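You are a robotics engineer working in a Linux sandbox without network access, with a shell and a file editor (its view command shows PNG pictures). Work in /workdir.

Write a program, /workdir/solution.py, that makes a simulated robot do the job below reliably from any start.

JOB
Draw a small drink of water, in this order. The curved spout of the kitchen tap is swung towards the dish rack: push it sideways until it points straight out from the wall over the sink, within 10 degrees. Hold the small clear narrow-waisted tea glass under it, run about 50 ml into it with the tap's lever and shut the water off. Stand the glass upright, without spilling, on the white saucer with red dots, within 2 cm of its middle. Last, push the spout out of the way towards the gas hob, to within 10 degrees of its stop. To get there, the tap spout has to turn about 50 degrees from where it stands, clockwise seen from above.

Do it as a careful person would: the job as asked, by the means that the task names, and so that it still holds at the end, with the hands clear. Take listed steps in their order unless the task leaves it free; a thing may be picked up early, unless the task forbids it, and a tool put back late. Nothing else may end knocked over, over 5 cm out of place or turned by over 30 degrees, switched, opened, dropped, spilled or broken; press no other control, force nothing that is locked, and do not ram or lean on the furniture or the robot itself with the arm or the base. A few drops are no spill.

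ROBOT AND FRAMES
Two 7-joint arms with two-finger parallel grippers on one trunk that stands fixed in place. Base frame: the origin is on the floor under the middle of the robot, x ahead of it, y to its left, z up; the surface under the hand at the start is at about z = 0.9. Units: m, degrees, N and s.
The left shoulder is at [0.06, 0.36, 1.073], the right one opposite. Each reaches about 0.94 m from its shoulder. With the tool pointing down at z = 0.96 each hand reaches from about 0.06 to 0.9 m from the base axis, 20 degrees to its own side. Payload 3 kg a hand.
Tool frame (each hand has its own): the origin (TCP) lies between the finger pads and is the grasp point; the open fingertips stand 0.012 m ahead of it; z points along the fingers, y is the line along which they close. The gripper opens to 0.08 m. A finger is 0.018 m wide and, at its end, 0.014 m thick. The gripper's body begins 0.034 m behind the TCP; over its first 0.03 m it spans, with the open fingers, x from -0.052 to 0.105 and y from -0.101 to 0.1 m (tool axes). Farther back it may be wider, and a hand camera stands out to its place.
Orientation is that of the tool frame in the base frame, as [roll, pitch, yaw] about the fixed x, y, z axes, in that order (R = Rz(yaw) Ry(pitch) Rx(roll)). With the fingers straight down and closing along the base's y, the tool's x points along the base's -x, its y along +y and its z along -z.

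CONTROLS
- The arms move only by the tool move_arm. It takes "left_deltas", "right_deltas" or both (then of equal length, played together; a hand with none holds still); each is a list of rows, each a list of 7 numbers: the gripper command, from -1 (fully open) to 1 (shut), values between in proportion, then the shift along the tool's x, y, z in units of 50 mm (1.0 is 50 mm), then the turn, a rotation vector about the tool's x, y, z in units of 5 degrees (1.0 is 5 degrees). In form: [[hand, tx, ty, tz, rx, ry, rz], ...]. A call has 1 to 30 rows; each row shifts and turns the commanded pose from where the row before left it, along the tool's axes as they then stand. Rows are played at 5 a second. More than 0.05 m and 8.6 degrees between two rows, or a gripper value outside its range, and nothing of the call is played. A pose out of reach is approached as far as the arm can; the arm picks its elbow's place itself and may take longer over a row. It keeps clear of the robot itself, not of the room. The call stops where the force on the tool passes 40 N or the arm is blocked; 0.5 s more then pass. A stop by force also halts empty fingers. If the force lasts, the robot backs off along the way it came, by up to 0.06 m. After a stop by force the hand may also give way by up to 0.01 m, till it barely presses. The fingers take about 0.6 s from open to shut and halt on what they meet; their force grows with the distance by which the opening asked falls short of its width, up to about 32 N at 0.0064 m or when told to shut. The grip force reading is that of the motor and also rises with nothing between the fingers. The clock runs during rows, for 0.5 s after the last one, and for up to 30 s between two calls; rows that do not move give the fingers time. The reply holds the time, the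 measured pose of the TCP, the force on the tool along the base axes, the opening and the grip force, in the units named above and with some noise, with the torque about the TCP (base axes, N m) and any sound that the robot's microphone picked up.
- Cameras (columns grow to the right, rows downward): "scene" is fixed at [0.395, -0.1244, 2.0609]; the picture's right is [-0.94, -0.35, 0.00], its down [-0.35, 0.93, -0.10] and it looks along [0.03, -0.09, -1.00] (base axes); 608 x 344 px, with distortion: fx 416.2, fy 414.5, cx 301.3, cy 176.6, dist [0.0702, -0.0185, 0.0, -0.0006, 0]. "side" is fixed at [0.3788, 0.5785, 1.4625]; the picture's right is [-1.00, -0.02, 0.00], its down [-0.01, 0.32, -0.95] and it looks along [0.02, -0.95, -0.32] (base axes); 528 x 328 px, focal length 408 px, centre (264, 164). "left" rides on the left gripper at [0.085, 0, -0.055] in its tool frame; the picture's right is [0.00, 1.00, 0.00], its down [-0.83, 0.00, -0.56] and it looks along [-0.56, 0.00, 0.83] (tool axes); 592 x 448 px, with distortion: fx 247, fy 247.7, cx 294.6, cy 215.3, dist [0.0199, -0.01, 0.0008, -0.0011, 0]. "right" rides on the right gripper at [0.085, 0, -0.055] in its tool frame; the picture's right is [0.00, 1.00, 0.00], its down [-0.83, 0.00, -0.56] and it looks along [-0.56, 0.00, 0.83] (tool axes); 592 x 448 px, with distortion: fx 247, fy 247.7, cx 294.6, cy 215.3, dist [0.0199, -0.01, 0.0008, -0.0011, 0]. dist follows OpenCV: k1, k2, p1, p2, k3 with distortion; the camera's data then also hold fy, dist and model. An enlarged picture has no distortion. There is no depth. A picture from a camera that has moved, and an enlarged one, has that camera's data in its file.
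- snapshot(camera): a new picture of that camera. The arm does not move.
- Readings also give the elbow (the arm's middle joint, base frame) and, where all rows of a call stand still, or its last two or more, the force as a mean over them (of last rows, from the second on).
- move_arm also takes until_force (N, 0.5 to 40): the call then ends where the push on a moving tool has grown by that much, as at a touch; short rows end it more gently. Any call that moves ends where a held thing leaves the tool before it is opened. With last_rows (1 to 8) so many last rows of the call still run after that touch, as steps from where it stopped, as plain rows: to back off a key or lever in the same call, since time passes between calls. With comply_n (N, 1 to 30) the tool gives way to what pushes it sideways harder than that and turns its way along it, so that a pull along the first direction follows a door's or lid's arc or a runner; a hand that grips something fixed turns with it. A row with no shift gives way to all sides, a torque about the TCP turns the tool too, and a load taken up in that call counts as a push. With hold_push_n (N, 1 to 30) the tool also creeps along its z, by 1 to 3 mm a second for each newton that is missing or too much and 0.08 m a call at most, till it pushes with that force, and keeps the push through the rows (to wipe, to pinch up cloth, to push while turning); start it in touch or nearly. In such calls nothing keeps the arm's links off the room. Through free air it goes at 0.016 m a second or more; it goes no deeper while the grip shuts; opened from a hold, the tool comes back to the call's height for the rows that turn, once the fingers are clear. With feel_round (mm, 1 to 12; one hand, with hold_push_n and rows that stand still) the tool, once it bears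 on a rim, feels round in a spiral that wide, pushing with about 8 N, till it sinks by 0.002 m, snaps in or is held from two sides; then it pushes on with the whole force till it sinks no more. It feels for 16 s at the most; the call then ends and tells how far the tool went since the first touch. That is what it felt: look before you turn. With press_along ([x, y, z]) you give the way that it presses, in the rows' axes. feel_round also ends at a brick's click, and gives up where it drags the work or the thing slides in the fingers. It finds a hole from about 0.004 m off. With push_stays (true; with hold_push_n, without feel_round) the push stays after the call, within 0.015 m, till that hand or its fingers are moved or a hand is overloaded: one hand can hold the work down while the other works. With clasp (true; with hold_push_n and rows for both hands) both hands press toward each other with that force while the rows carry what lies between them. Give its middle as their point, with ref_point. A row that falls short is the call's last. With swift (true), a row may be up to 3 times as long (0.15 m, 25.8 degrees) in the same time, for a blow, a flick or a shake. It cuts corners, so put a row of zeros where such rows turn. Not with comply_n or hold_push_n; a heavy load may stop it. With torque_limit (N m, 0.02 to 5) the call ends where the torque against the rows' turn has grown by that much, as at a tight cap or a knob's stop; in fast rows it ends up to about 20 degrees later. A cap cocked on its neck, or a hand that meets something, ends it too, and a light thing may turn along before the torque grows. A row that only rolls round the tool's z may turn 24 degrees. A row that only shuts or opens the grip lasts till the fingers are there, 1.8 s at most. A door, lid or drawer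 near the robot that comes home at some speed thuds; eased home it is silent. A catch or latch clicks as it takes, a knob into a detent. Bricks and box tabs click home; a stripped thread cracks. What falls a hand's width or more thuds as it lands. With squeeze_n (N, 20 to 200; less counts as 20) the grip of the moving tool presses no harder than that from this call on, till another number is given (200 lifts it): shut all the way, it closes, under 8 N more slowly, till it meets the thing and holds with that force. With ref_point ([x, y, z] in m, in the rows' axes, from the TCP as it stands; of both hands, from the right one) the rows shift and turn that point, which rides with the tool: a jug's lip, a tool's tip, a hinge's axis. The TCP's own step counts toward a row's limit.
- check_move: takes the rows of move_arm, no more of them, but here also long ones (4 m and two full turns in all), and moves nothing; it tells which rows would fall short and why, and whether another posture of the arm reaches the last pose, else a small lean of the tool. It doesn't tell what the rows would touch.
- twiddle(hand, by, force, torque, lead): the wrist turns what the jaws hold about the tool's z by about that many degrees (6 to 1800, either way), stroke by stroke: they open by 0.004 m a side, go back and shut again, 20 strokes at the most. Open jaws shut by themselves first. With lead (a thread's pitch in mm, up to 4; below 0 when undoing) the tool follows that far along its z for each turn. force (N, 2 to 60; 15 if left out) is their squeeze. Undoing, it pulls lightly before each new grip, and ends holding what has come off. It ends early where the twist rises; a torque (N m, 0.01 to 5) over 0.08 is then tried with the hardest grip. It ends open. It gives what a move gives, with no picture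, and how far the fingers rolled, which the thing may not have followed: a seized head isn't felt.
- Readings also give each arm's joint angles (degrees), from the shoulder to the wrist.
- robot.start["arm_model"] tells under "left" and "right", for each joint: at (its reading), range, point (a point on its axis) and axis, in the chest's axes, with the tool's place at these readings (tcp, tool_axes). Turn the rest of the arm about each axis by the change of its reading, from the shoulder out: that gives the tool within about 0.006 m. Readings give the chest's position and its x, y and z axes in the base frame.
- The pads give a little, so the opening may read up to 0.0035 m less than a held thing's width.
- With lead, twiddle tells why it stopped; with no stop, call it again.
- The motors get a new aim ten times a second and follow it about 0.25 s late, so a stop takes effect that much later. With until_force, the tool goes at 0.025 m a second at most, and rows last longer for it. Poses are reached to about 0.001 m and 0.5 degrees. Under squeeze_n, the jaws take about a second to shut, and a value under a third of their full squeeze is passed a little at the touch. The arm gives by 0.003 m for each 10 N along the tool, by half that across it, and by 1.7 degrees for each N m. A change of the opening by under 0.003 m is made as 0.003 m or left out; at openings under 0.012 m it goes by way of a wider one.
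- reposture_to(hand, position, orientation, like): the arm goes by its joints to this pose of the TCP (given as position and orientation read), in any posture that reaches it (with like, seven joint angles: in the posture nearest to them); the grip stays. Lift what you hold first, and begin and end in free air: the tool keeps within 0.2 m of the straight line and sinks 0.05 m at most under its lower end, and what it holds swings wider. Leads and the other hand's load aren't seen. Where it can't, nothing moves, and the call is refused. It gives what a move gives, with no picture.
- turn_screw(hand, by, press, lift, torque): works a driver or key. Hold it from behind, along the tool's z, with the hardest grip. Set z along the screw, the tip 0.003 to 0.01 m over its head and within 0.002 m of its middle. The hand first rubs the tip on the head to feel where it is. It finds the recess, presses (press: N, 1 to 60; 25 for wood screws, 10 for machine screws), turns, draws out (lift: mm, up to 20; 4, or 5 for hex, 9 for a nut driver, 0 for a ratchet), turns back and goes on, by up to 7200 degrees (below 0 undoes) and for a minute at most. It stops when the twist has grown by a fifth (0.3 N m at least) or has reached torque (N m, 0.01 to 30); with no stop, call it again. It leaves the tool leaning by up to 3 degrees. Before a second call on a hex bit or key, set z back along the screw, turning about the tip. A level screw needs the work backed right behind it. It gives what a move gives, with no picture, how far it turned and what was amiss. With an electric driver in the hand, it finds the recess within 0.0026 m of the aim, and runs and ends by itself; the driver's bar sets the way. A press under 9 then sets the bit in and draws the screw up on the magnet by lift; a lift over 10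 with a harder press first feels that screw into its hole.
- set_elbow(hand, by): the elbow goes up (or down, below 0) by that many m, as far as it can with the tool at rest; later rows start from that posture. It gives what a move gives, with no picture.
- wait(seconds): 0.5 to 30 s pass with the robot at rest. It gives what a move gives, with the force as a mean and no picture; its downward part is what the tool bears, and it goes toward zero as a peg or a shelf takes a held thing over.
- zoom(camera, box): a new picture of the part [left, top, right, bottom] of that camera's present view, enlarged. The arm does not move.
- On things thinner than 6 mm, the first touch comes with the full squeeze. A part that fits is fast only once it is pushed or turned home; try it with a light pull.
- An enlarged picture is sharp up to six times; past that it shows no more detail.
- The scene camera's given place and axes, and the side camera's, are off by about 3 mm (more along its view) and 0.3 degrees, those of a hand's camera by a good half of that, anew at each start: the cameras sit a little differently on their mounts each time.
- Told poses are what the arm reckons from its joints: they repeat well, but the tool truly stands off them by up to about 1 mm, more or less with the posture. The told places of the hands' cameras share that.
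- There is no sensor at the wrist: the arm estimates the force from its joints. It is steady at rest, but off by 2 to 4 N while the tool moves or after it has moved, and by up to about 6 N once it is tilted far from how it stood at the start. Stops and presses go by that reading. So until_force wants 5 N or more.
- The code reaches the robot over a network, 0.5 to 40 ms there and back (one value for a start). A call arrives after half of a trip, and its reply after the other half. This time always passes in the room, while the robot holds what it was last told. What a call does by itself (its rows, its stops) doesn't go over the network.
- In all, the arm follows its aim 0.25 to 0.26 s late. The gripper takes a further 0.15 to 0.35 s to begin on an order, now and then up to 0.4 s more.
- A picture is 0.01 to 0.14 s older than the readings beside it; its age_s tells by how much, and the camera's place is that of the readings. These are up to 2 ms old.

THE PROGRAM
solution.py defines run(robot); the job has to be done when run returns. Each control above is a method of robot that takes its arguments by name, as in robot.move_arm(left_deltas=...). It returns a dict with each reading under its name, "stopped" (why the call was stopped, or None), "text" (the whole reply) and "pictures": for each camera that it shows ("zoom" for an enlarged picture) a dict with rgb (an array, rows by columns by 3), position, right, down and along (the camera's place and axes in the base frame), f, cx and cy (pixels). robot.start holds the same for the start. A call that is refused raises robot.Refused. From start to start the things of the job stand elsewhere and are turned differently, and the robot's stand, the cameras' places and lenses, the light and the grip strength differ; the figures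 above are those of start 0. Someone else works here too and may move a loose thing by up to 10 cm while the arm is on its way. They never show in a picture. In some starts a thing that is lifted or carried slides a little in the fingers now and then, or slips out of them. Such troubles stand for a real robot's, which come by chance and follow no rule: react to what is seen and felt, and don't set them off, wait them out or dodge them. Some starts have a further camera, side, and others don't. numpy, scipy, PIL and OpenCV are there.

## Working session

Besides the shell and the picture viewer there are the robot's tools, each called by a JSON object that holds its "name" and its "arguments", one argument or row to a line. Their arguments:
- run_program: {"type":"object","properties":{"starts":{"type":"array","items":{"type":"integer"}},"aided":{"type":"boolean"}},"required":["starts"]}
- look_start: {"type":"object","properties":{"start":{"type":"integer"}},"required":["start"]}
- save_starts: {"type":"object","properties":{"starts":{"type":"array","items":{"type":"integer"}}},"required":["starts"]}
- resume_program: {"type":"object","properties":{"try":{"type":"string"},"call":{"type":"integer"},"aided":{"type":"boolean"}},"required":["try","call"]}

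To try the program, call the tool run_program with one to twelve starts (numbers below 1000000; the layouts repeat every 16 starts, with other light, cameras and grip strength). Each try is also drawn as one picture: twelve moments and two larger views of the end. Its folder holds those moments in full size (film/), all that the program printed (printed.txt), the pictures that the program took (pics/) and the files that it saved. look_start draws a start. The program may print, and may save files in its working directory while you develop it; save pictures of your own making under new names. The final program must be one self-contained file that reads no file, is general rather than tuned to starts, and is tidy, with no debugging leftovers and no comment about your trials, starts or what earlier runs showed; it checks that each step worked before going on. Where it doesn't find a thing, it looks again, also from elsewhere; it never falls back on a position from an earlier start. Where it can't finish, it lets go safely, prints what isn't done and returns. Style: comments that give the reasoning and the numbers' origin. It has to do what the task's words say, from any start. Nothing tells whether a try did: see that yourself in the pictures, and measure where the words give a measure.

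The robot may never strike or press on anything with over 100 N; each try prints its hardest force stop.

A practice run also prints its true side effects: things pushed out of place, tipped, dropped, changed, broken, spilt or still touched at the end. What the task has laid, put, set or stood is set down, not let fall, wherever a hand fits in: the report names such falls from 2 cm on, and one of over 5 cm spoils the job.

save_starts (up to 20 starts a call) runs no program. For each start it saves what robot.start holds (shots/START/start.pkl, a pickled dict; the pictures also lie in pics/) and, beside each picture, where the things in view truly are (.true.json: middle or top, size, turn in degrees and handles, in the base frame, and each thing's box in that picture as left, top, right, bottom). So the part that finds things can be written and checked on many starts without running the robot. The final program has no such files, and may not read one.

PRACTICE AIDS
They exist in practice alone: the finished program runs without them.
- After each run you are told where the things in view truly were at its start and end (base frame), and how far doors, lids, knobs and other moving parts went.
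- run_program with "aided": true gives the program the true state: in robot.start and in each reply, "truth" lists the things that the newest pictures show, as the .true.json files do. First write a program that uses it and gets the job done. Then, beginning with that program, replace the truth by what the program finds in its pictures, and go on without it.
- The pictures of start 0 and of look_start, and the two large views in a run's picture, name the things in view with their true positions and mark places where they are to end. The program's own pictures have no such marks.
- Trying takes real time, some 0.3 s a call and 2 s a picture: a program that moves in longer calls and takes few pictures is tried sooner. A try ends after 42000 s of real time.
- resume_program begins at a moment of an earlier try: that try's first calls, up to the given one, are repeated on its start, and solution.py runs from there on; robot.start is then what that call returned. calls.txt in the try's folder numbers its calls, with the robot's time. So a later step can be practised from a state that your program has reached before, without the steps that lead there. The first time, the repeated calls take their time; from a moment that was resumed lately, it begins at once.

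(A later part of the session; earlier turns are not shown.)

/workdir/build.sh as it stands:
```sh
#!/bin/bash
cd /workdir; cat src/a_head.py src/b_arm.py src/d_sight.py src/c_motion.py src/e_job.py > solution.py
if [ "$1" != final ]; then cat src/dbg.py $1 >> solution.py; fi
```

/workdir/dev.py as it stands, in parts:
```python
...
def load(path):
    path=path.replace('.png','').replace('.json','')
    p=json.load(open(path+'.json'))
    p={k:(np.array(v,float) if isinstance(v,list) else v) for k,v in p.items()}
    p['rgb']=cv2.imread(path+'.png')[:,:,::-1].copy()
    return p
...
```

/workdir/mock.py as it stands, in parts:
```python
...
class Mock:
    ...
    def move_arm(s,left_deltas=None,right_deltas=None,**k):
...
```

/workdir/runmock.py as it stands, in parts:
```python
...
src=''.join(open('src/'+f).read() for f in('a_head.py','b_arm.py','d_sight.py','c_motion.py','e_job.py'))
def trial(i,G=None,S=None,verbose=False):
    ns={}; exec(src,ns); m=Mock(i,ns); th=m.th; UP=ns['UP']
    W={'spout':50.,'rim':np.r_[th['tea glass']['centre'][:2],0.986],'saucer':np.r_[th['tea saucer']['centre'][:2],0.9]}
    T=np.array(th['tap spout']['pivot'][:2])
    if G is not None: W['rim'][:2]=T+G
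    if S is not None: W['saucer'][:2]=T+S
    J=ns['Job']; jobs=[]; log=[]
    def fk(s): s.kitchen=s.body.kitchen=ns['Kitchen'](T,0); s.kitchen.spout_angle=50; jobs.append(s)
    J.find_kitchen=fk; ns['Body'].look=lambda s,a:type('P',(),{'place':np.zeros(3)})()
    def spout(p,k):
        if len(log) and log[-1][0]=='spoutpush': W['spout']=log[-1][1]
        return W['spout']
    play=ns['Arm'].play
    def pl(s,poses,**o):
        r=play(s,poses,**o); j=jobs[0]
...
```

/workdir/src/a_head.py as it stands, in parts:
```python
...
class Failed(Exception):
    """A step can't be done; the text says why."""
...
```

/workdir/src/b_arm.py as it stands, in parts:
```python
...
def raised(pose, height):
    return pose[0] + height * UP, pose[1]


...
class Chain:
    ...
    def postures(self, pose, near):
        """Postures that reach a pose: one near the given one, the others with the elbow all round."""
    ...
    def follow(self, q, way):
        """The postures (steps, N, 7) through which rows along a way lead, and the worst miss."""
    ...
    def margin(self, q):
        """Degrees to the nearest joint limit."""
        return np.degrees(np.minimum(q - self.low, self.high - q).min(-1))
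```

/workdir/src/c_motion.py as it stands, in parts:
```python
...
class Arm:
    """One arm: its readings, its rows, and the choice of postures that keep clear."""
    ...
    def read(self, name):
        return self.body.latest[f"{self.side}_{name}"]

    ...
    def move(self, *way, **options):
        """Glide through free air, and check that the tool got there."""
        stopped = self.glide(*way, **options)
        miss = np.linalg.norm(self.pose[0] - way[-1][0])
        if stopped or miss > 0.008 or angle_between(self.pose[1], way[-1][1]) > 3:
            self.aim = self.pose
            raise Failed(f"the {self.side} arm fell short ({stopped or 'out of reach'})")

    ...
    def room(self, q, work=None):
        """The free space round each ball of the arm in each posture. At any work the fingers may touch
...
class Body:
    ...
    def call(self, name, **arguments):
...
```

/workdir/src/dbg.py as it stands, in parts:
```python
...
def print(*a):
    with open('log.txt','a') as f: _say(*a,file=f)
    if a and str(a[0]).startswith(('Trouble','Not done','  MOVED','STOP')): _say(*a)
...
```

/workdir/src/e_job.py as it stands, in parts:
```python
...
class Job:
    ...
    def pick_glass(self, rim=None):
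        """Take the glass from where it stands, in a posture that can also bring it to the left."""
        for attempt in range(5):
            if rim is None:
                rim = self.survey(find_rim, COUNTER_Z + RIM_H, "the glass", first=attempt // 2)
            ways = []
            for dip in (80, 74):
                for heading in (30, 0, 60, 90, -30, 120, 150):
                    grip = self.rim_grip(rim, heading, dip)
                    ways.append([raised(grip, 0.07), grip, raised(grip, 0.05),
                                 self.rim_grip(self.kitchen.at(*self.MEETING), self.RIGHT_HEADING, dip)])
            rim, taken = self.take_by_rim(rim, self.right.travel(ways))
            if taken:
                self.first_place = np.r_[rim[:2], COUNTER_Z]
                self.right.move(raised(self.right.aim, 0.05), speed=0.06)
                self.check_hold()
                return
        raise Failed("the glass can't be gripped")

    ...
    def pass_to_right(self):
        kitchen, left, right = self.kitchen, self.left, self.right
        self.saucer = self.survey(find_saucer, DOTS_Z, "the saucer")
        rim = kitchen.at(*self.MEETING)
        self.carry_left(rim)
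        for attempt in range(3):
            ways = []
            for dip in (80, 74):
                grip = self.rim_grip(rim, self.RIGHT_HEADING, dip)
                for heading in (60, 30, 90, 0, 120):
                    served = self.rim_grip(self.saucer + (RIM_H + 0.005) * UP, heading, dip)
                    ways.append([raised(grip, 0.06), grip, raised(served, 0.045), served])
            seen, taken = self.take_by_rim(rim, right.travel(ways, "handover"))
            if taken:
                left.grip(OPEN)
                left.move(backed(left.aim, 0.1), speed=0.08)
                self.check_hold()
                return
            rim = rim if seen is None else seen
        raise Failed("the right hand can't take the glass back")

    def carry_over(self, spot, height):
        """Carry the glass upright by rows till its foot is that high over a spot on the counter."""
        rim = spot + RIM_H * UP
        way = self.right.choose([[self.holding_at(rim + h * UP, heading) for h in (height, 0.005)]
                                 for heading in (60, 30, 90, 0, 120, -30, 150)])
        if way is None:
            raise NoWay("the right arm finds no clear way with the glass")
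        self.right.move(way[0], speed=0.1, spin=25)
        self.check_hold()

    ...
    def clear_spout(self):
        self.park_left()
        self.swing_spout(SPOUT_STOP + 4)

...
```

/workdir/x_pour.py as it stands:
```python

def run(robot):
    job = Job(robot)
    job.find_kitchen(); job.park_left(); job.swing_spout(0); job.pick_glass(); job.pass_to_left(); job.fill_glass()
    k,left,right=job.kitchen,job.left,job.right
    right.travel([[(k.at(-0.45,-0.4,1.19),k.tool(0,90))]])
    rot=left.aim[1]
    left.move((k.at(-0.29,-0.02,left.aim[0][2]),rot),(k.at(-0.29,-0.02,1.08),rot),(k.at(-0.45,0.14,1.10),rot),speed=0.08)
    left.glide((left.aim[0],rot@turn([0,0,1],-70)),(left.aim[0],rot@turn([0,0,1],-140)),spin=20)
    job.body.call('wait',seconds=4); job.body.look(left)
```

```bash
cd /workdir && ./build.sh x_pour.py
```

```text
(no output)
```

{"name": "run_program", "arguments": {
  "starts": [37,38,42],
  "aided": true
}}

```text
start 37: the program ran to its end; ended at 142 s after 95 calls; force stops 0; side effects: tea glass tipped; spilled 45 ml or g; spilled 8 ml, which were soaked up; tea glass is still touched; something was spilt; picture: runs/026_start37/film.png
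truly, at the start (base frame, m): tap spout middle [0.688, -0.173, 1.117], turned to 50.0 degrees (shut -35.0, open 50.0); tea glass middle [0.413, -0.634, 0.943], turned 53.0 degrees; tea saucer middle [0.303, -0.569, 0.908], turned -92.0 degrees; serving spoon middle [0.58, -0.521, 1.005], turned 119.0 degrees; serving spoon middle [0.624, -0.524, 1.009], turned 34.0 degrees; serving spoon middle [0.602, -0.556, 1.003], turned -82.0 degrees; glass wall cupboard door middle [0.528, -0.321, 1.754], turned to 0.0 degrees (shut 0.0, open 92.0)
truly, at the end (base frame, m): tap spout middle [0.654, -0.106, 1.117], turned to 3.3 degrees (shut -35.0, open 50.0); tea glass middle [0.301, 0.047, 1.109], turned 75.0 degrees; tea saucer middle [0.303, -0.569, 0.908], turned -92.0 degrees; blue dish cloth middle [0.373, 0.217, 0.915], its own corners [[0.288, 0.249, 0.901], [0.335, 0.148, 0.901], [0.454, 0.129, 0.901], [0.414, 0.329, 0.924]], 51% lying open; serving spoon middle [0.58, -0.521, 1.005], turned 119.0 degrees; serving spoon middle [0.602, -0.556, 1.003], turned -82.0 degrees; serving spoon middle [0.624, -0.524, 1.009], turned 34.0 degrees; cutlery cup middle [0.6, -0.535, 0.967], turned -90.0 degrees; jar of pepper paste middle [0.63, -0.4, 0.95], turned -94.0 degrees; blue patterned glass middle [0.18, -0.82, 0.963], turned -133.0 degrees; yoghurt tub middle [0.43, -0.852, 1.006], turned -90.0 degrees; yoghurt tub middle [0.43, -0.852, 0.972], turned -90.0 degrees
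truly, parts that move: tap spout turns from -35 (shut) to 50 (open) degrees: 50 at the start, 1 to 50 on the way, 3.3 at the end; glass wall cupboard door turns from 0 (shut) to 92 (open) degrees: 0 at the start, 0 to 0 on the way, 0 at the end; front left hob knob turns from 0 (shut) to 160 (open) degrees: 0 at the start, 0 to 0 on the way, 0 at the end; hob spark button slides from 0 (shut) to 3 (open) mm: -0 at the start, -0 to -0 on the way, -0 at the end; back left hob knob turns from 0 (shut) to 160 (open) degrees: 0 at the start, 0 to 0 on the way, 0 at the end; front right hob knob turns from 0 (shut) to 160 (open) degrees: 0 at the start, 0 to 0 on the way, 0 at the end; back right hob knob turns from 0 (shut) to 160 (open) degrees: 0 at the start, 0 to 0 on the way, 0 at the end; soap pump slides from 0 (shut) to 14 (open) mm: -0 at the start, -0 to -0 on the way, -0 at the end

start 38: the program ran to its end; ended at 160 s after 112 calls; force stops 0; side effects: tea glass tipped; spilled 45 ml or g; spilled 4 ml, which were soaked up; tea glass is still touched; something was spilt; picture: runs/026_start38/film.png
truly, at the start (base frame, m): tap spout middle [0.688, -0.174, 1.117], turned to 50.0 degrees (shut -35.0, open 50.0); tea glass middle [0.291, -0.608, 0.943], turned 163.0 degrees; tea saucer middle [0.469, -0.362, 0.908], turned -15.0 degrees; glass wall cupboard door middle [0.528, -0.321, 1.754], turned to 0.0 degrees (shut 0.0, open 92.0); corner wall cupboard door middle [0.528, -0.612, 1.754], turned to 0.0 degrees (shut 0.0, open 92.0); serving spoon middle [0.58, -0.521, 1.005], turned 119.0 degrees
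truly, at the end (base frame, m): tap spout middle [0.654, -0.106, 1.117], turned to 3.2 degrees (shut -35.0, open 50.0); tea glass middle [0.297, 0.038, 1.104], turned 81.0 degrees; tea saucer middle [0.469, -0.362, 0.908], turned -15.0 degrees; blue dish cloth middle [0.374, 0.217, 0.916], its own corners [[0.287, 0.247, 0.901], [0.335, 0.147, 0.902], [0.454, 0.129, 0.901], [0.414, 0.329, 0.924]], 51% lying open; serving spoon middle [0.58, -0.521, 1.005], turned 119.0 degrees; serving spoon middle [0.601, -0.556, 1.003], turned -82.0 degrees; serving spoon middle [0.623, -0.524, 1.009], turned 34.0 degrees; cutlery cup middle [0.6, -0.535, 0.967], turned -90.0 degrees; blue patterned glass middle [0.18, -0.82, 0.963], turned -133.0 degrees; yoghurt tub middle [0.43, -0.852, 1.006], turned -90.0 degrees; back left hob knob middle [0.52, 0.375, 0.97], turned to 0.0 degrees (shut 0.0, open 160.0); jar of pepper paste middle [0.63, -0.4, 0.95], turned -94.0 degrees; yoghurt tub middle [0.43, -0.852, 0.972], turned -90.0 degrees; blue patterned glass middle [0.1, -0.82, 0.963], turned -40.0 degrees
truly, parts that move: tap spout turns from -35 (shut) to 50 (open) degrees: 50 at the start, 1.7 to 50 on the way, 3.2 at the end; glass wall cupboard door turns from 0 (shut) to 92 (open) degrees: 0 at the start, 0 to 0 on the way, 0 at the end; corner wall cupboard door turns from 0 (shut) to 92 (open) degrees: 0 at the start, 0 to 0 on the way, 0 at the end; hob spark button slides from 0 (shut) to 3 (open) mm: -0 at the start, -0 to -0 on the way, -0 at the end; front left hob knob turns from 0 (shut) to 160 (open) degrees: 0 at the start, 0 to 0 on the way, 0 at the end; back left hob knob turns from 0 (shut) to 160 (open) degrees: 0 at the start, 0 to 0 on the way, 0 at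 the end; front right hob knob turns from 0 (shut) to 160 (open) degrees: 0 at the start, 0 to 0 on the way, 0 at the end; back right hob knob turns from 0 (shut) to 160 (open) degrees: 0 at the start, 0 to 0 on the way, 0 at the end

start 42: the program ran to its end; ended at 150 s after 106 calls; force stops 0; side effects: tea glass tipped; spilled 49 ml or g; spilled 5 ml, which were soaked up; tea glass is still touched; something was spilt; picture: runs/026_start42/film.png
truly, at the start (base frame, m): tap spout middle [0.688, -0.224, 1.117], turned to 50.0 degrees (shut -35.0, open 50.0); tea glass middle [0.365, -0.659, 0.943], turned -133.0 degrees; tea saucer middle [0.49, -0.473, 0.908], turned -90.0 degrees; silk posy in foam middle [0.74, 0.11, 1.026], turned -90.0 degrees; blue dish cloth middle [0.374, 0.167, 0.916], its own corners [[0.287, 0.197, 0.901], [0.335, 0.097, 0.902], [0.454, 0.079, 0.901], [0.414, 0.279, 0.924]], 51% lying open; serving spoon middle [0.58, -0.571, 1.005], turned 119.0 degrees; lace pot middle [0.74, 0.108, 0.963], turned -90.0 degrees
truly, at the end (base frame, m): tap spout middle [0.654, -0.154, 1.117], turned to 2.4 degrees (shut -35.0, open 50.0); tea glass middle [0.295, -0.011, 1.103], turned -101.0 degrees; tea saucer middle [0.49, -0.473, 0.908], turned -90.0 degrees; blue dish cloth middle [0.374, 0.167, 0.916], its own corners [[0.287, 0.197, 0.901], [0.335, 0.097, 0.902], [0.454, 0.079, 0.901], [0.414, 0.279, 0.924]], 51% lying open; serving spoon middle [0.58, -0.571, 1.005], turned 119.0 degrees; serving spoon middle [0.601, -0.606, 1.003], turned -82.0 degrees; serving spoon middle [0.623, -0.574, 1.009], turned 34.0 degrees; cutlery cup middle [0.6, -0.585, 0.967], turned -90.0 degrees; blue patterned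 glass middle [0.18, -0.87, 0.963], turned -133.0 degrees; yoghurt tub middle [0.43, -0.902, 1.006], turned -90.0 degrees; back left hob knob middle [0.52, 0.325, 0.97], turned to 0.0 degrees (shut 0.0, open 160.0); jar of pepper paste middle [0.63, -0.45, 0.95], turned -94.0 degrees; yoghurt tub middle [0.43, -0.902, 0.972], turned -90.0 degrees; blue patterned glass middle [0.1, -0.87, 0.963], turned -40.0 degrees
truly, parts that move: tap spout turns from -35 (shut) to 50 (open) degrees: 50 at the start, 1.3 to 50 on the way, 2.4 at the end; front left hob knob turns from 0 (shut) to 160 (open) degrees: 0 at the start, 0 to 0 on the way, 0 at the end; back left hob knob turns from 0 (shut) to 160 (open) degrees: 0 at the start, 0 to 0 on the way, 0 at the end; hob spark button slides from 0 (shut) to 3 (open) mm: -0 at the start, -0 to -0 on the way, -0 at the end; kitchen tap lever turns from 0 (shut) to 48 (open) degrees: -0 at the start, -0 to 4 on the way, -0 at the end; front right hob knob turns from 0 (shut) to 160 (open) degrees: 0 at the start, 0 to 0 on the way, 0 at the end; back right hob knob turns from 0 (shut) to 160 (open) degrees: 0 at the start, 0 to 0 on the way, 0 at the end; soap pump slides from 0 (shut) to 14 (open) mm: -0 at the start, -0 to -0 on the way, -0 at the end
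```

```bash
cd /workdir && for s in 37 38 42; do grep -h 'find_spout' runs/026_start$s/log.txt | tr '\n' ' '; echo; grep 'rising_level' runs/026_start$s/log.txt | sed 's/.*rising_level (//; s/)//' | awk -F', ' '{printf "%s ", ($3=="None"?"-":int($3))} END{print ""}'; done; python3 - <<'EOF'
import json,glob
for s in(37,38):
    out=[]
    for f in sorted(glob.glob(f'/workdir/runs/026_start{s}/pics/*.true.json')):
        t=[t for t in json.load(open(f))['things'] if t['name']=='tap spout']
        if t: out.append((f.split('/')[-1][:5],t[0].get('now')))
    print([o for i,o in enumerate(out) if i==0 or o[1]!=out[i-1][1]])
EOF
sed -n '/== swing_spout/,/== pick_glass/p' runs/026_start37/log.txt | cut -c1-150
```

```text
   find_spout ((50.375), None) 0.00    find_spout ((50.375), None) 0.00    find_spout ((49.375), 50.0) 0.00    find_spout ((0.875), 1.0) 0.00 
8 15 21 25 31 36 41 - 
   find_spout ((50.734848484848484), None) 0.00    find_spout ((49.625), None) 0.00    find_spout ((49.875), 50.0) 0.00    find_spout ((0.75), 1.7) 0.00 
3 7 12 17 19 22 26 31 33 37 39 42 - 
   find_spout ((50.0), None) 0.00    find_spout ((50.75), None) 0.00    find_spout ((50.0), 50.0) 0.00    find_spout ((1.0), 1.3) 0.00 
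2 7 11 15 19 22 26 29 32 35 40 43 - 
[]
[]
== swing_spout
#6 9.1 move r [0.4003, -0.4032, 1.3502] F [-0.2, 1.7, 0.2] w 0.05 0.2 q [6, -32, -8, 108, -4, 104, -2]  ([0.413, -0.634, 0.943], 0)  
#7 11.6 repo r [0.4203, -0.46, 1.2148] F [-1.7, 1.9, -0.2] w 0.05 0.1 q [11, -41, -20, 134, -13, 78, 2] dq 1.6 ([0.413, -0.634, 0.943], 0)  
#8 13.1 repo r [0.408, -0.4244, 1.0691] F [-0.3, 0.0, -0.5] w 0.05 0.0 q [18, -50, -32, 161, -22, 51, 8] dq 1.9 ([0.413, -0.634, 0.943], 0)  
#9 14.7 repo r [0.5174, -0.3645, 1.1545] F [0.4, 1.8, -1.5] w 0.05 0.1 q [52, -53, -53, 148, -32, 38, -6] dq 2.6 ([0.413, -0.634, 0.943], 0)  
#10 17.1 repo r [0.6152, -0.2671, 1.1469] F [-0.9, 0.5, -1.4] w 0.05 0.1 q [87, -58, -76, 135, -44, 25, -17] dq 3.3 ([0.413, -0.634, 0.943], 0)  
#11 18.6 move r [0.6156, -0.2654, 1.1469] F [-1.2, 1.0, -2.7] w 0.05 0.1 q [87, -58, -76, 135, -44, 25, -17]  ([0.413, -0.634, 0.943], 0)  
   find_spout ((49.375), 50.0) 0.00
#13 21.8 move r [0.6461, -0.2285, 1.1106] F [0.2, 1.3, -2.6] w 0.05 0.0 q [98, -53, -86, 132, -46, 18, -15]  ([0.413, -0.634, 0.943], 0)  
#14 27.0 move r [0.5841, -0.0968, 1.1092] F [-0.6, 1.9, 0.7] w 0.05 0.0 q [31, -4, -14, 135, -72, -6, 65]  ([0.413, -0.634, 0.943], 0)  
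#15 28.8 move r [0.5342, -0.1199, 1.1528] F [-0.5, 0.7, -1.4] w 0.05 0.0 q [42, -20, -22, 146, -54, 2, 46]  ([0.413, -0.634, 0.943], 0)  
   find_spout ((0.875), 1.0) 0.00
== pick_glass
```

```bash
cd /workdir && for d in runs/025* runs/023*; do echo -n "${d:5} "; grep -h 'find_spout' $d/log.txt | sed 's/.*find_spout //; s/ 0.00//; s/[()]//g' | grep -v None | awk -F', ' '{printf "%.1f/%s ", $1,$2} END{print ""}'; done
```

```text
025_start28 49.8/50.0 0.1/2.1 0.2/2.1 -30.4/-27.9 
025_start29 49.4/50.0 0.4/2.1 0.4/2.1 -30.5/-28.8 
025_start30 49.5/50.0 1.4/3.1 1.4/3.1 -29.0/-27.5 
025_start31 50.4/50.0 0.6/0.7 
025_start32 50.1/50.0 0.8/0.7 
025_start33 48.8/50.0 0.5/1.6 -0.6/1.6 -30.6/-28.6 
025_start34 49.5/50.0 1.0/1.3 -0.5/1.3 -30.1/-29.0 
025_start35 51.2/50.0 0.1/-0.1 0.1/-0.1 -30.6/-30.4 
023_start10 49.8/50.0 0.4/1.4 -0.1/1.4 -30.1/-28.6 
023_start22 50.2/50.0 0.9/0.9 0.4/0.9 -29.6/-29.3 
023_start23 50.0/50.0 0.1/0.7 -0.1/0.7 -30.4/-29.4 
023_start24 49.5/50.0 0.9/1.9 0.2/1.9 -30.4/-28.8 
023_start25 50.1/50.0 0.9/1.1 0.1/1.1 -30.4/-29.1 
023_start26 49.0/50.0 0.6/1.9 0.0/1.9 -31.0/-29.1 
023_start27 50.4/50.0 0.9/0.9 0.4/0.9 -29.6/-29.1 
023_start28 
```

```bash
cd /workdir && sed -i 's/self.swing_spout(SPOUT_STOP + 4)/self.swing_spout(SPOUT_STOP + 2.5)/' src/e_job.py && cat > x_fault.py <<'EOF'

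_run=run
def run(robot):
    g=[t for t in robot.start['truth'] if t['name']=='tea glass'][0]['centre']
    mode={0.413:'left',0.291:'right',0.365:'drop'}[g[0]]
    def fail(*a): raise Failed('forced')
    if mode=='left': Job.run_water=fail
    if mode=='right': Job.hover_over_saucer=fail
    if mode=='drop':
        old=Job.pass_to_left
        def once(self):
            Job.pass_to_left=old
            r=self.right; r.move(raised(r.aim,-0.04),speed=0.05)
            self.body.robot.move_arm(right_deltas=[[-1,0,0,0,0,0,0]]*2)
            self.body.robot.move_arm(right_deltas=[[-1,0,0,-0.7,0,0,0]]*1)
            self.body.call('move_arm',right_deltas=[[1,0,0,0,0,0,0]]*6)
        Job.pass_to_left=once
    _run(robot)
EOF
./build.sh x_fault.py; (OMP_NUM_THREADS=1 python3 runmock.py 0 1 2 3 4 5 6 7 > v/m1.txt &  OMP_NUM_THREADS=1 python3 runmock.py 8 9 10 11 12 13 14 15 > v/m2.txt; wait); cat v/m1.txt v/m2.txt | cut -c1-140
```

```text
0 None None ok  cpu 6.0 t 135 calls 83 rep 29 etz 0.049 l0:25 r-back r3:34 r2:34 r1:29 l0:15 r0:33 r0:25 r0:34 r4:5 l0:25 r-back r4:33 [('jo
1 None None ok  cpu 5.9 t 141 calls 85 rep 31 etz 0.040 l0:24 r-back r3:33 r2:35 r13:12 l0:16 r0:32 r0:25 r0:35 r4:28 l0:24 r4:33 [('joint',
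2 None None ok  cpu 5.6 t 132 calls 81 rep 28 etz 0.041 l0:25 r-back r3:33 r0:34 r12:33 l0:15 r0:34 r0:25 r0:34 r9:28 l0:24 r4:34 [('joint',
3 None None ok  cpu 6.5 t 135 calls 83 rep 29 etz 0.062 l1:34 r-back r4:34 r0:36 r3:33 l0:16 r0:35 r0:25 r0:36 r0:35 l1:34 r4:34 [('joint', 
4 None None ok  cpu 6.2 t 143 calls 87 rep 34 etz 0.040 l0:24 r3:33 r2:35 r6:29 l0:16 r0:33 r0:25 r0:35 r4:26 l0:24 r4:33 [('joint', (21, 'l
5 None None ok  cpu 6.8 t 141 calls 85 rep 29 etz 0.071 l-back l2:33 r-back r2:34 r0:35 r1:33 l0:16 r0:34 r0:25 r0:35 r9:30 l2:33 r4:33 [('r
6 None None ok  cpu 6.1 t 142 calls 87 rep 34 etz 0.076 l2:33 r2:34 r0:35 r13:33 l0:16 r0:34 r0:25 r0:35 r2:34 l2:33 r4:34 [('joint', (25, '
7 None None ok  cpu 6.0 t 142 calls 87 rep 34 etz 0.053 l1:33 r-back r2:34 r0:35 r5:32 l0:16 r0:34 r0:25 r0:35 r9:27 l1:33 r4:34 [('joint', 
8 None None ok  cpu 5.8 t 136 calls 84 rep 31 etz 0.043 l1:33 r-back r2:33 r0:36 r3:33 l0:16 r0:34 r0:25 r0:36 r9:33 l1:33 r4:34 [('joint', 
9 None None ok  cpu 6.9 t 137 calls 83 rep 29 etz 0.054 l1:27 r-back r4:26 r0:35 r4:33 l0:16 r0:33 r0:25 r0:35 r4:29 l1:27 r4:33 [('joint', 
10 None None ok  cpu 6.8 t 139 calls 84 rep 29 etz 0.052 l-back l1:33 r-back r2:34 r0:35 r0:33 l0:16 r0:34 r0:25 r0:35 r8:33 l1:33 r4:34 [('
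11 None None ok  cpu 6.1 t 143 calls 87 rep 32 etz 0.040 l-back l0:24 r-back r3:33 r2:35 r2:22 l0:16 r0:33 r0:25 r0:35 r4:31 l0:24 r4:33 [('
12 None None ok  cpu 14.3 t 132 calls 80 rep 27 etz 0.110 l1:35 r-back r4:34 r0:36 r1:35 l0:13 r0:36 r0:25 r1:36 r4:35 l1:35 r4:34 [('joint'
13 None None ok  cpu 6.7 t 136 calls 83 rep 29 etz 0.028 l1:34 r-back r4:34 r0:36 r0:34 l0:16 r0:35 r0:25 r0:36 r0:34 l1:34 r4:34 [('joint',
14 None None ok  cpu 6.5 t 129 calls 79 rep 27 etz 0.117 l2:35 r4:34 r0:36 r1:33 l0:13 r0:36 r0:25 r1:36 r4:33 l1:35 r4:34 [('joint', (25, '
15 None None ok  cpu 5.1 t 138 calls 84 rep 31 etz 0.040 l0:25 r-back r3:33 r2:35 r13:15 l0:16 r0:33 r0:25 r0:35 r4:31 l0:24 r4:33 [('joint'
```

{"name": "run_program", "arguments": {
  "starts": [37,38,42],
  "aided": true
}}

```text
start 37: the program ran to its end; ended at 124 s after 79 calls; force stops 0; side effects: none; picture: runs/027_start37/film.png
truly, at the start (base frame, m): tap spout middle [0.688, -0.173, 1.117], turned to 50.0 degrees (shut -35.0, open 50.0); tea glass middle [0.413, -0.634, 0.943], turned 53.0 degrees; tea saucer middle [0.303, -0.569, 0.908], turned -92.0 degrees; serving spoon middle [0.58, -0.521, 1.005], turned 119.0 degrees; serving spoon middle [0.624, -0.524, 1.009], turned 34.0 degrees; serving spoon middle [0.602, -0.556, 1.003], turned -82.0 degrees; glass wall cupboard door middle [0.528, -0.321, 1.754], turned to 0.0 degrees (shut 0.0, open 92.0)
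truly, at the end (base frame, m): tap spout middle [0.654, -0.103, 1.117], turned to 1.7 degrees (shut -35.0, open 50.0); tea glass middle [0.452, -0.329, 0.943], turned 104.0 degrees; tea saucer middle [0.303, -0.569, 0.908], turned -92.0 degrees; jar of pepper paste middle [0.63, -0.4, 0.95], turned -94.0 degrees; kitchen tap lever middle [0.694, -0.17, 0.968], turned to 0.0 degrees (shut 0.0, open 48.0); serving spoon middle [0.58, -0.521, 1.005], turned 119.0 degrees; cutlery cup middle [0.6, -0.535, 0.967], turned -90.0 degrees; washing-up liquid dispenser middle [0.765, -0.255, 0.968], turned -90.0 degrees; soap pump middle [0.75, -0.255, 1.06], slid to -0.0 (shut 0.0, open 0.014); sink caddy middle [0.765, -0.3, 0.927], turned -90.0 degrees; serving spoon middle [0.624, -0.524, 1.009], turned 34.0 degrees; dish sponge middle [0.765, -0.345, 0.921]; serving spoon middle [0.602, -0.556, 1.003], turned -82.0 degrees; yoghurt tub middle [0.43, -0.852, 1.006], turned -90.0 degrees; blue patterned glass middle [0.18, -0.82, 0.963], turned -133.0 degrees; yoghurt tub middle [0.43, -0.852, 0.972], turned -90.0 degrees
truly, parts that move: tap spout turns from -35 (shut) to 50 (open) degrees: 50 at the start, 1.7 to 50 on the way, 1.7 at the end; glass wall cupboard door turns from 0 (shut) to 92 (open) degrees: 0 at the start, 0 to 0 on the way, 0 at the end; front left hob knob turns from 0 (shut) to 160 (open) degrees: 0 at the start, 0 to 0 on the way, 0 at the end; hob spark button slides from 0 (shut) to 3 (open) mm: -0 at the start, -0 to -0 on the way, -0 at the end; back left hob knob turns from 0 (shut) to 160 (open) degrees: 0 at the start, 0 to 0 on the way, 0 at the end; front right hob knob turns from 0 (shut) to 160 (open) degrees: 0 at the start, 0 to 0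 on the way, 0 at the end; back right hob knob turns from 0 (shut) to 160 (open) degrees: 0 at the start, 0 to 0 on the way, 0 at the end; soap pump slides from 0 (shut) to 14 (open) mm: -0 at the start, -0 to -0 on the way, -0 at the end
Not done: fill the glass and stand it on the saucer; push the spout towards the hob. Reason: forced.

start 38: the program ran to its end; ended at 185 s after 141 calls; force stops 0; side effects: none; picture: runs/027_start38/film.png
truly, at the start (base frame, m): tap spout middle [0.688, -0.174, 1.117], turned to 50.0 degrees (shut -35.0, open 50.0); tea glass middle [0.291, -0.608, 0.943], turned 163.0 degrees; tea saucer middle [0.469, -0.362, 0.908], turned -15.0 degrees; glass wall cupboard door middle [0.528, -0.321, 1.754], turned to 0.0 degrees (shut 0.0, open 92.0); corner wall cupboard door middle [0.528, -0.612, 1.754], turned to 0.0 degrees (shut 0.0, open 92.0); serving spoon middle [0.58, -0.521, 1.005], turned 119.0 degrees
truly, at the end (base frame, m): tap spout middle [0.654, -0.103, 1.117], turned to 1.5 degrees (shut -35.0, open 50.0); tea glass middle [0.265, -0.672, 0.943], turned 170.0 degrees; tea saucer middle [0.469, -0.362, 0.908], turned -15.0 degrees; blue patterned glass middle [0.18, -0.82, 0.963], turned -133.0 degrees; blue patterned glass middle [0.1, -0.82, 0.963], turned -40.0 degrees; yoghurt tub middle [0.43, -0.852, 1.006], turned -90.0 degrees; blue patterned glass middle [0.22, -0.9, 0.963], turned 167.0 degrees; yoghurt tub middle [0.43, -0.852, 0.972], turned -90.0 degrees; yoghurt tub middle [0.43, -0.852, 0.938], turned -90.0 degrees; kitchen tap lever middle [0.694, -0.171, 0.967], turned to -0.0 degrees (shut 0.0, open 48.0); blue patterned glass middle [0.14, -0.9, 0.963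], turned -32.0 degrees; blue dish cloth middle [0.374, 0.217, 0.916], its own corners [[0.287, 0.247, 0.901], [0.335, 0.147, 0.902], [0.454, 0.129, 0.901], [0.414, 0.329, 0.924]], 51% lying open; blue patterned glass middle [0.02, -0.82, 0.963], turned 176.0 degrees; blue patterned glass middle [0.06, -0.9, 0.963], turned 55.0 degrees; olive dish middle [0.3, -0.972, 1.16], turned -90.0 degrees; blue bowl middle [0.1, -0.947, 1.166], turned -90.0 degrees
truly, parts that move: tap spout turns from -35 (shut) to 50 (open) degrees: 50 at the start, 1.5 to 50 on the way, 1.5 at the end; glass wall cupboard door turns from 0 (shut) to 92 (open) degrees: 0 at the start, 0 to 0 on the way, 0 at the end; corner wall cupboard door turns from 0 (shut) to 92 (open) degrees: 0 at the start, 0 to 0 on the way, 0 at the end; hob spark button slides from 0 (shut) to 3 (open) mm: -0 at the start, -0 to -0 on the way, -0 at the end; front left hob knob turns from 0 (shut) to 160 (open) degrees: 0 at the start, 0 to 0 on the way, 0 at the end; back left hob knob turns from 0 (shut) to 160 (open) degrees: 0 at the start, 0 to 0 on the way, 0 at the end; front right hob knob turns from 0 (shut) to 160 (open) degrees: 0 at the start, 0 to 0 on the way, 0 at the end; back right hob knob turns from 0 (shut) to 160 (open) degrees: 0 at the start, 0 to 0 on the way, 0 at the end
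  MOVED #27 pick_glass free [-23. -65.   0.] tilt 0
Not done: fill the glass and stand it on the saucer; push the spout towards the hob. Reason: forced.

start 42: the program ran to its end; ended at 204 s after 154 calls; force stops 0; side effects: none; picture: runs/027_start42/film.png
truly, at the start (base frame, m): tap spout middle [0.688, -0.224, 1.117], turned to 50.0 degrees (shut -35.0, open 50.0); tea glass middle [0.365, -0.659, 0.943], turned -133.0 degrees; tea saucer middle [0.49, -0.473, 0.908], turned -90.0 degrees; silk posy in foam middle [0.74, 0.11, 1.026], turned -90.0 degrees; blue dish cloth middle [0.374, 0.167, 0.916], its own corners [[0.287, 0.197, 0.901], [0.335, 0.097, 0.902], [0.454, 0.079, 0.901], [0.414, 0.279, 0.924]], 51% lying open; serving spoon middle [0.58, -0.571, 1.005], turned 119.0 degrees; lace pot middle [0.74, 0.108, 0.963], turned -90.0 degrees
truly, at the end (base frame, m): tap spout middle [0.667, -0.102, 1.117], turned to -30.1 degrees (shut -35.0, open 50.0); tea glass middle [0.486, -0.472, 0.948], turned -165.0 degrees; tea saucer middle [0.49, -0.473, 0.908], turned -90.0 degrees; blue dish cloth middle [0.374, 0.167, 0.916], its own corners [[0.287, 0.197, 0.901], [0.335, 0.097, 0.902], [0.454, 0.079, 0.901], [0.414, 0.279, 0.924]], 51% lying open; back left hob knob middle [0.52, 0.325, 0.97], turned to 0.0 degrees (shut 0.0, open 160.0); kitchen tap lever middle [0.694, -0.221, 0.967], turned to -0.0 degrees (shut 0.0, open 48.0); silk posy in foam middle [0.74, 0.11, 1.026], turned -90.0 degrees; front right hob knob middle [0.605, 0.325, 0.97], turned to 0.0 degrees (shut 0.0, open 160.0); lace pot middle [0.74, 0.108, 0.963], turned -90.0 degrees; soap pump middle [0.75, -0.305, 1.06], slid to -0.0 (shut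 0.0, open 0.014); back right hob knob middle [0.69, 0.325, 0.97], turned to 0.0 degrees (shut 0.0, open 160.0); washing-up liquid dispenser middle [0.765, -0.305, 0.968], turned -90.0 degrees; sink caddy middle [0.765, -0.35, 0.927], turned -90.0 degrees; jar of pepper paste middle [0.63, -0.45, 0.95], turned -94.0 degrees
truly, parts that move: tap spout turns from -35 (shut) to 50 (open) degrees: 50 at the start, -30.1 to 50 on the way, -30.1 at the end; front left hob knob turns from 0 (shut) to 160 (open) degrees: 0 at the start, 0 to 0 on the way, 0 at the end; back left hob knob turns from 0 (shut) to 160 (open) degrees: 0 at the start, 0 to 0 on the way, 0 at the end; hob spark button slides from 0 (shut) to 3 (open) mm: -0 at the start, -0 to -0 on the way, -0 at the end; kitchen tap lever turns from 0 (shut) to 48 (open) degrees: -0 at the start, -0 to 4.3 on the way, -0 at the end; front right hob knob turns from 0 (shut) to 160 (open) degrees: 0 at the start, 0 to 0 on the way, 0 at the end; back right hob knob turns from 0 (shut) to 160 (open) degrees: 0 at the start, 0 to 0 on the way, 0 at the end; soap pump slides from 0 (shut) to 14 (open) mm: -0 at the start, -0 to -0 on the way, -0 at the end
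Trouble: the glass slipped out of the fingers; looking for it.
```

```bash
cd /workdir && cat > t61.py <<'EOF'
from runmock import *
import glob,json
ns={}; exec(src,ns)
rng=np.random.default_rng(int(sys.argv[1]))
def ok(p,r):
    if not(p[0]>-0.5+r*0.8 or p[1]<-0.385-r*0.8): return False
    if np.linalg.norm(p-ns['SINK_XY'])<0.183+r*0.8: return False
    for b in ns['FURNITURE'][4:14]:
        if np.linalg.norm(p-np.clip(p,b[0:4:2],b[1:4:2]))<r+0.01: return False
    return True
for n in range(int(sys.argv[2])):
    i=int(rng.integers(36)); th={}
    for f in glob.glob(f'/workdir/shots/{i}/pics/*.true.json'):
        for t in json.load(open(f))['things']: th[t['name']]=t
    T=np.array(th['tap spout']['pivot'][:2]); G0=th['tea glass']['centre'][:2]-T; S0=th['tea saucer']['centre'][:2]-T
    while True:
        a=rng.uniform(0,7); d=rng.uniform(0.05,0.1)*np.array([np.cos(a),np.sin(a)])
        G,S=(G0+d,S0) if n%2 else (G0,S0+d)
        if ok(*((G,0.028) if n%2 else (S,0.05))) and np.linalg.norm(G-S)>0.085: break
    trial(i,G.round(3),S.round(3))
EOF
(OMP_NUM_THREADS=1 python3 t61.py 1 60 > v/m1.txt &  OMP_NUM_THREADS=1 python3 t61.py 2 60 > v/m2.txt; wait); cat v/m1.txt v/m2.txt | wc -l;  cat v/m1.txt v/m2.txt | grep -v ' ok  cpu' | cut -c1-330
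```

```text
120
27 [-0.363 -0.599] [-0.324 -0.31 ] ok ['Not done: fill the glass and stand it on the saucer; push the spout towards the hob. Reason: the right arm finds no clear way.'] cpu 3.5 t 28 calls 17 rep 9 etz 0.040 l0:25 r-back r3:33 r2:35 [('joint', (21, 'l', 4)), ('row', (-6, 'r', 1))]
32 [-0.293 -0.468] [-0.456 -0.145] ok ['Not done: fill the glass and stand it on the saucer; push the spout towards the hob. Reason: the right arm finds no clear way.'] cpu 4.9 t 110 calls 66 rep 23 etz 0.049 l0:25 r-back r3:34 r2:34 r1:29 l0:15 r0:33 r0:25 r0:34 r0:35 [('joint', (21, 'l', 4)), ('row', (21, 'l', 4))]
0 [-0.293 -0.468] [-0.448 -0.146] ok ['Not done: fill the glass and stand it on the saucer; push the spout towards the hob. Reason: the right arm finds no clear way.'] cpu 4.4 t 110 calls 66 rep 23 etz 0.049 l0:25 r-back r3:34 r2:34 r1:29 l0:15 r0:33 r0:25 r0:34 r0:35 [('joint', (21, 'l', 4)), ('row', (21, 'l', 4))]
```

```bash
cd /workdir && cat > t62.py <<'EOF'
import runmock,sys,numpy as np
extra='''
_t=Arm.travel
def travel(self,ways,work='reach'):
    try: return _t(self,ways,work)
    except NoWay:
        import sys
        for rank,way in enumerate(ways):
            q=self.chain.postures(way[0],self.q)
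            if not len(q): print(rank,'none',file=sys.stderr); continue
            tr,miss=self.chain.follow(q,way); room=self.room(tr,work).min(0); mg=self.chain.margin(tr).min(0)
            w=np.where(miss<0.002,np.minimum(room.min(1),mg/600),-1); i=w.argmax()
            print(rank,'n',len(q),(miss<0.002).sum(),'room %.3f'%room[i].min(),room[i].argmin(),room.shape[1],'margin %.1f'%mg[i],np.degrees(tr[-1,i]).round(),file=sys.stderr)
        raise
Arm.travel=travel
'''
runmock.src+=extra
runmock.trial(27,np.array([-0.363,-0.599]),np.array([-0.324,-0.31]))
runmock.trial(0,np.array([-0.293,-0.468]),np.array([-0.448,-0.146]))
EOF
OMP_NUM_THREADS=1 python3 t62.py 2>&1 | cut -c1-130
```

```text
0 n 47 39 room -0.011 0 148 margin 9.9 [ 38. -32. -16. 157.   1.  49. -61.]
1 n 55 49 room -0.011 0 148 margin 9.0 [ 44. -33. -23. 157.  -5.  49. -57.]
2 n 48 41 room -0.025 14 148 margin 14.8 [ 83. -58. -59. 154. -44.  64. -27.]
3 n 43 39 room -0.025 14 148 margin 14.4 [ 85. -60. -60. 154. -46.  66. -25.]
4 n 53 49 room -0.008 0 148 margin 8.5 [ 54. -36. -32. 157. -13.  50. -51.]
5 n 41 36 room -0.025 14 148 margin 10.0 [ 86. -62. -61. 154. -48.  67. -24.]
6 n 40 30 room -0.011 8 148 margin 0.8 [ -55.  -78.   62.  150.   69.   97. -113.]
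7 n 47 40 room -0.012 0 148 margin 8.5 [ 33. -33. -13. 159.  10.  46. -70.]
8 n 46 42 room -0.012 0 148 margin 6.9 [ 42. -35. -23. 159.   2.  46. -64.]
9 n 44 37 room -0.024 14 148 margin 10.0 [ 33. -33. -12. 159.  10.  46. -70.]
10 n 48 43 room -0.025 14 148 margin 12.7 [ 84. -65. -62. 156. -48.  63. -26.]
11 n 49 42 room -0.007 0 148 margin 5.7 [ 54. -38. -35. 159. -10.  46. -55.]
12 n 39 35 room -0.025 14 148 margin 9.8 [ 85. -67. -63. 155. -50.  65. -25.]
13 n 39 31 room -0.012 8 148 margin 13.3 [ 32. -33. -12. 159.  11.  46. -70.]
27 [-0.363 -0.599] [-0.324 -0.31 ] ok ['Not done: fill the glass and stand it on the saucer; push the spout towards the hob. Reaso
0 n 51 0 room 0.032 20 148 margin 0.0 [ 41. -83. -26. 174. -23.  68. -17.]
1 n 51 0 room 0.032 20 148 margin 0.0 [ 39. -85. -16. 174. -18.  68.  11.]
2 n 51 0 room 0.032 20 148 margin 0.0 [ 46. -78. -34. 174. -27.  68. -44.]
3 n 51 0 room 0.032 20 148 margin 0.0 [ 38. -81.  -5. 174. -11.  66.  40.]
4 n 51 3 room 0.005 93 148 margin 0.7 [ -31.  -92.   54.  173.   60.  104. -144.]
5 n 53 0 room -0.031 108 148 margin 0.0 [ 35. -98. -31. 174. -25.  74. -21.]
6 n 53 0 room -0.053 108 148 margin 0.0 [ 36. -99. -17. 174. -20.  74.  10.]
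7 n 53 0 room 0.038 20 148 margin 0.0 [ 43. -83. -40. 174. -28.  69. -48.]
8 n 53 0 room -0.036 108 148 margin 0.0 [ 40. -96.  -2. 174. -13.  72.  42.]
9 n 53 3 room 0.006 93 148 margin 1.1 [ -34.  -87.   52.  173.   60.  106. -148.]
0 [-0.293 -0.468] [-0.448 -0.146] ok ['Not done: fill the glass and stand it on the saucer; push the spout towards the hob. Reason
```

```bash
cd /workdir && python3 - <<'EOF'
s=open('src/e_job.py').read()
s=s.replace("for heading in (30, 0, 60, 90, -30, 120, 150):","for heading in (30, 0, 60, 90, -30, 120, -60, 150, -90):")
s=s.replace("for heading in (60, 30, 90, 0, 120):","for heading in (60, 30, 90, 0, 120, 150, 180):")
s=s.replace("for heading in (60, 30, 90, 0, 120, -30, 150)])","for heading in (60, 30, 90, 0, 120, -30, 150, 180)])")
open('src/e_job.py','w').write(s)
r=open('runmock.py').read()
r=r.replace("def trial(i,G=None,S=None,verbose=False):","def trial(i,G=None,S=None,late=False):")
r=r.replace("    if G is not None: W['rim'][:2]=T+G\n    if S is not None: W['saucer'][:2]=T+S\n","""    if not late:
        if G is not None: W['rim'][:2]=T+G
        if S is not None: W['saucer'][:2]=T+S
    else:
        tb=ns['Job'].take_by_rim; sv=ns['Job'].serve; first=[1]
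        def tbr(s,*a):
            if first: first.pop(); W['rim']=np.r_[T+G,0.986]
            return tb(s,*a)
        def srv(s): W['saucer']=np.r_[T+S,0.9]; sv(s)
        ns['Job'].take_by_rim=tbr; ns['Job'].serve=srv
""")
open('runmock.py','w').write(r)
t=open('t61.py').read().replace("trial(i,G.round(3),S.round(3))","trial(i,G.round(3),S.round(3),True)")
open('t61.py','w').write(t)
EOF
OMP_NUM_THREADS=1 python3 t62.py 2>/dev/null | cut -c1-200
(OMP_NUM_THREADS=1 python3 t61.py 3 55 > v/m1.txt &  OMP_NUM_THREADS=1 python3 t61.py 4 55 > v/m2.txt; wait); cat v/m1.txt v/m2.txt | wc -l;  cat v/m1.txt v/m2.txt | grep -v ' ok  cpu' | sed 's/Not done.*Reason//' | cut -c1-230
```

```text
27 [-0.363 -0.599] [-0.324 -0.31 ] ok  cpu 7.4 t 142 calls 85 rep 31 etz 0.040 l0:25 r-back r3:33 r2:35 r6:21 l0:16 r0:33 r0:25 r0:35 r6:33 l0:24 r4:33 [('joint', (21, 'l', 4)), ('row', (-6, 'r', 1))]
0 [-0.293 -0.468] [-0.448 -0.146] ok  cpu 7.0 t 135 calls 81 rep 28 etz 0.049 l0:25 r-back r3:34 r2:34 r1:29 l0:15 r0:33 r0:25 r0:34 r13:12 l0:25 r4:33 [('joint', (21, 'l', 4)), ('row', (21, 'l', 4))]
110
27 [-0.41  -0.554] [-0.288 -0.369] ok [': the right arm finds no clear way with the glass.'] cpu 7.1 t 135 calls 77 rep 25 etz 0.040 l0:25 r-back r3:33 r2:35 r2:22 l0:16 r0:33 r0:25 r0:35 r6:33 [('joint', (21, 'l', 4)), ('row', (-
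11 [-0.439 -0.644] [-0.324 -0.31 ] ok [': the right arm finds no clear way.'] cpu 6.9 t 35 calls 23 rep 11 etz 0.040 l-back l0:24 r-back r3:33 r2:35 r2:22 [('row', (-18, 'r', 1)), ('joint', (21, 'l', 4))]
```

```bash
cd /workdir && cp src/d_sight.py v/d_sight_dbg.py && sed -i '/^ *find_rim.score = /d; /^ *fit_rim.score = /d; /^ *find_saucer.score = /d' src/d_sight.py && ./build.sh final && grep -n '\.score\|\.r = ' solution.py; awk 'length>104 {print FILENAME":"FNR": "length": "$0}' src/[a-e]_*.py; python3 -m pyflakes solution.py 2>&1 | head; wc solution.py
```

```text
src/b_arm.py:73: 107:         past_edge = np.maximum(SINK_R - np.linalg.norm(p[..., :2] - SINK_XY, axis=-1), FRONT_X - p[..., 0])
src/b_arm.py:74: 105:         free = np.minimum(free, np.hypot(np.maximum(past_edge, 0), np.maximum(p[..., 2] - COUNTER_Z, 0)))
src/b_arm.py:130: 105:         error = np.c_[place - tcp, 0.3 * Rotation.from_matrix(rot @ tool.transpose(0, 2, 1)).as_rotvec()]
src/c_motion.py:50: 108:             seconds = max(np.linalg.norm(pose[0] - last[0]) / speed, angle_between(last[1], pose[1]) / spin)
src/c_motion.py:125: 110:             via = self.rng.normal(middle, spread, (50, 7)).clip(self.chain.low + 0.15, self.chain.high - 0.15)
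src/c_motion.py:183: 105:         shifts += [(-0.1, 0, 0.07), (-0.1, -0.05, 0.07), (-0.1, 0.05, 0.07), (-0.08, 0, 0), (0, 0, 0.07)]
src/c_motion.py:202: 105:                     "reposture_to", hand=self.side, position=place.tolist(), like=np.degrees(q).tolist(),
src/d_sight.py:37: 105:         flat = cv2.undistortPoints(np.array(pixels, float).reshape(-1, 1, 2), self.lens, self.dist)[:, 0]
src/d_sight.py:139: 107:     return cv2.morphologyEx(cv2.GaussianBlur(gold, (0, 0), 0.6), cv2.MORPH_TOPHAT, np.ones((width, width)))
src/d_sight.py:148: 111:     on, inside, outside = (cv2.filter2D(gold, -1, ring_kernel(RIM_R + d, step)[0]) for d in (0, -0.007, 0.007))
src/d_sight.py:214: 105:             ring = np.array([middle + turn(UP, a)[:2, :2] @ (first - middle) for a in range(0, 360, 60)])
src/e_job.py:19: 115:         swings = [turn(self.axis, a) for a in np.linspace(self.asked, angle, int(abs(angle - self.asked) / 8) + 2)]
src/e_job.py:20: 110:         poses = [(self.hinge + swing @ (self.shut[0] - self.hinge), swing @ self.shut[1]) for swing in swings]
src/e_job.py:82: 105:             self.right.travel([[(kitchen.at(-0.38, y, 1.2), kitchen.tool(0, 70))] for y in (-0.1, -0.2)])
src/e_job.py:225: 105:                                  self.rim_grip(self.kitchen.at(*self.MEETING), self.RIGHT_HEADING, dip)])
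src/e_job.py:242: 114:         left.travel([[backed(waist, 0.1), waist, (self.under_spout() - (RIM_H - WAIST_H) * UP, rot)]], "handover")
src/e_job.py:272: 116:         corner = np.r_[left.aim[0][:2], place[2]] if place[2] < left.aim[0][2] else np.r_[place[:2], left.aim[0][2]]
src/e_job.py:287: 110:             if seen is None or (abs(seen[0][2] - known[2]) < 0.005 and np.linalg.norm(seen[0] - known) < 0.014
src/e_job.py:399: 105:         arm.play([raised(arm.aim, -h) for h in np.arange(0.0016, height + 0.008, 0.0016)], until_force=6)
python3.13: No module named pyflakes
 1241  7566 61686 solution.py
```

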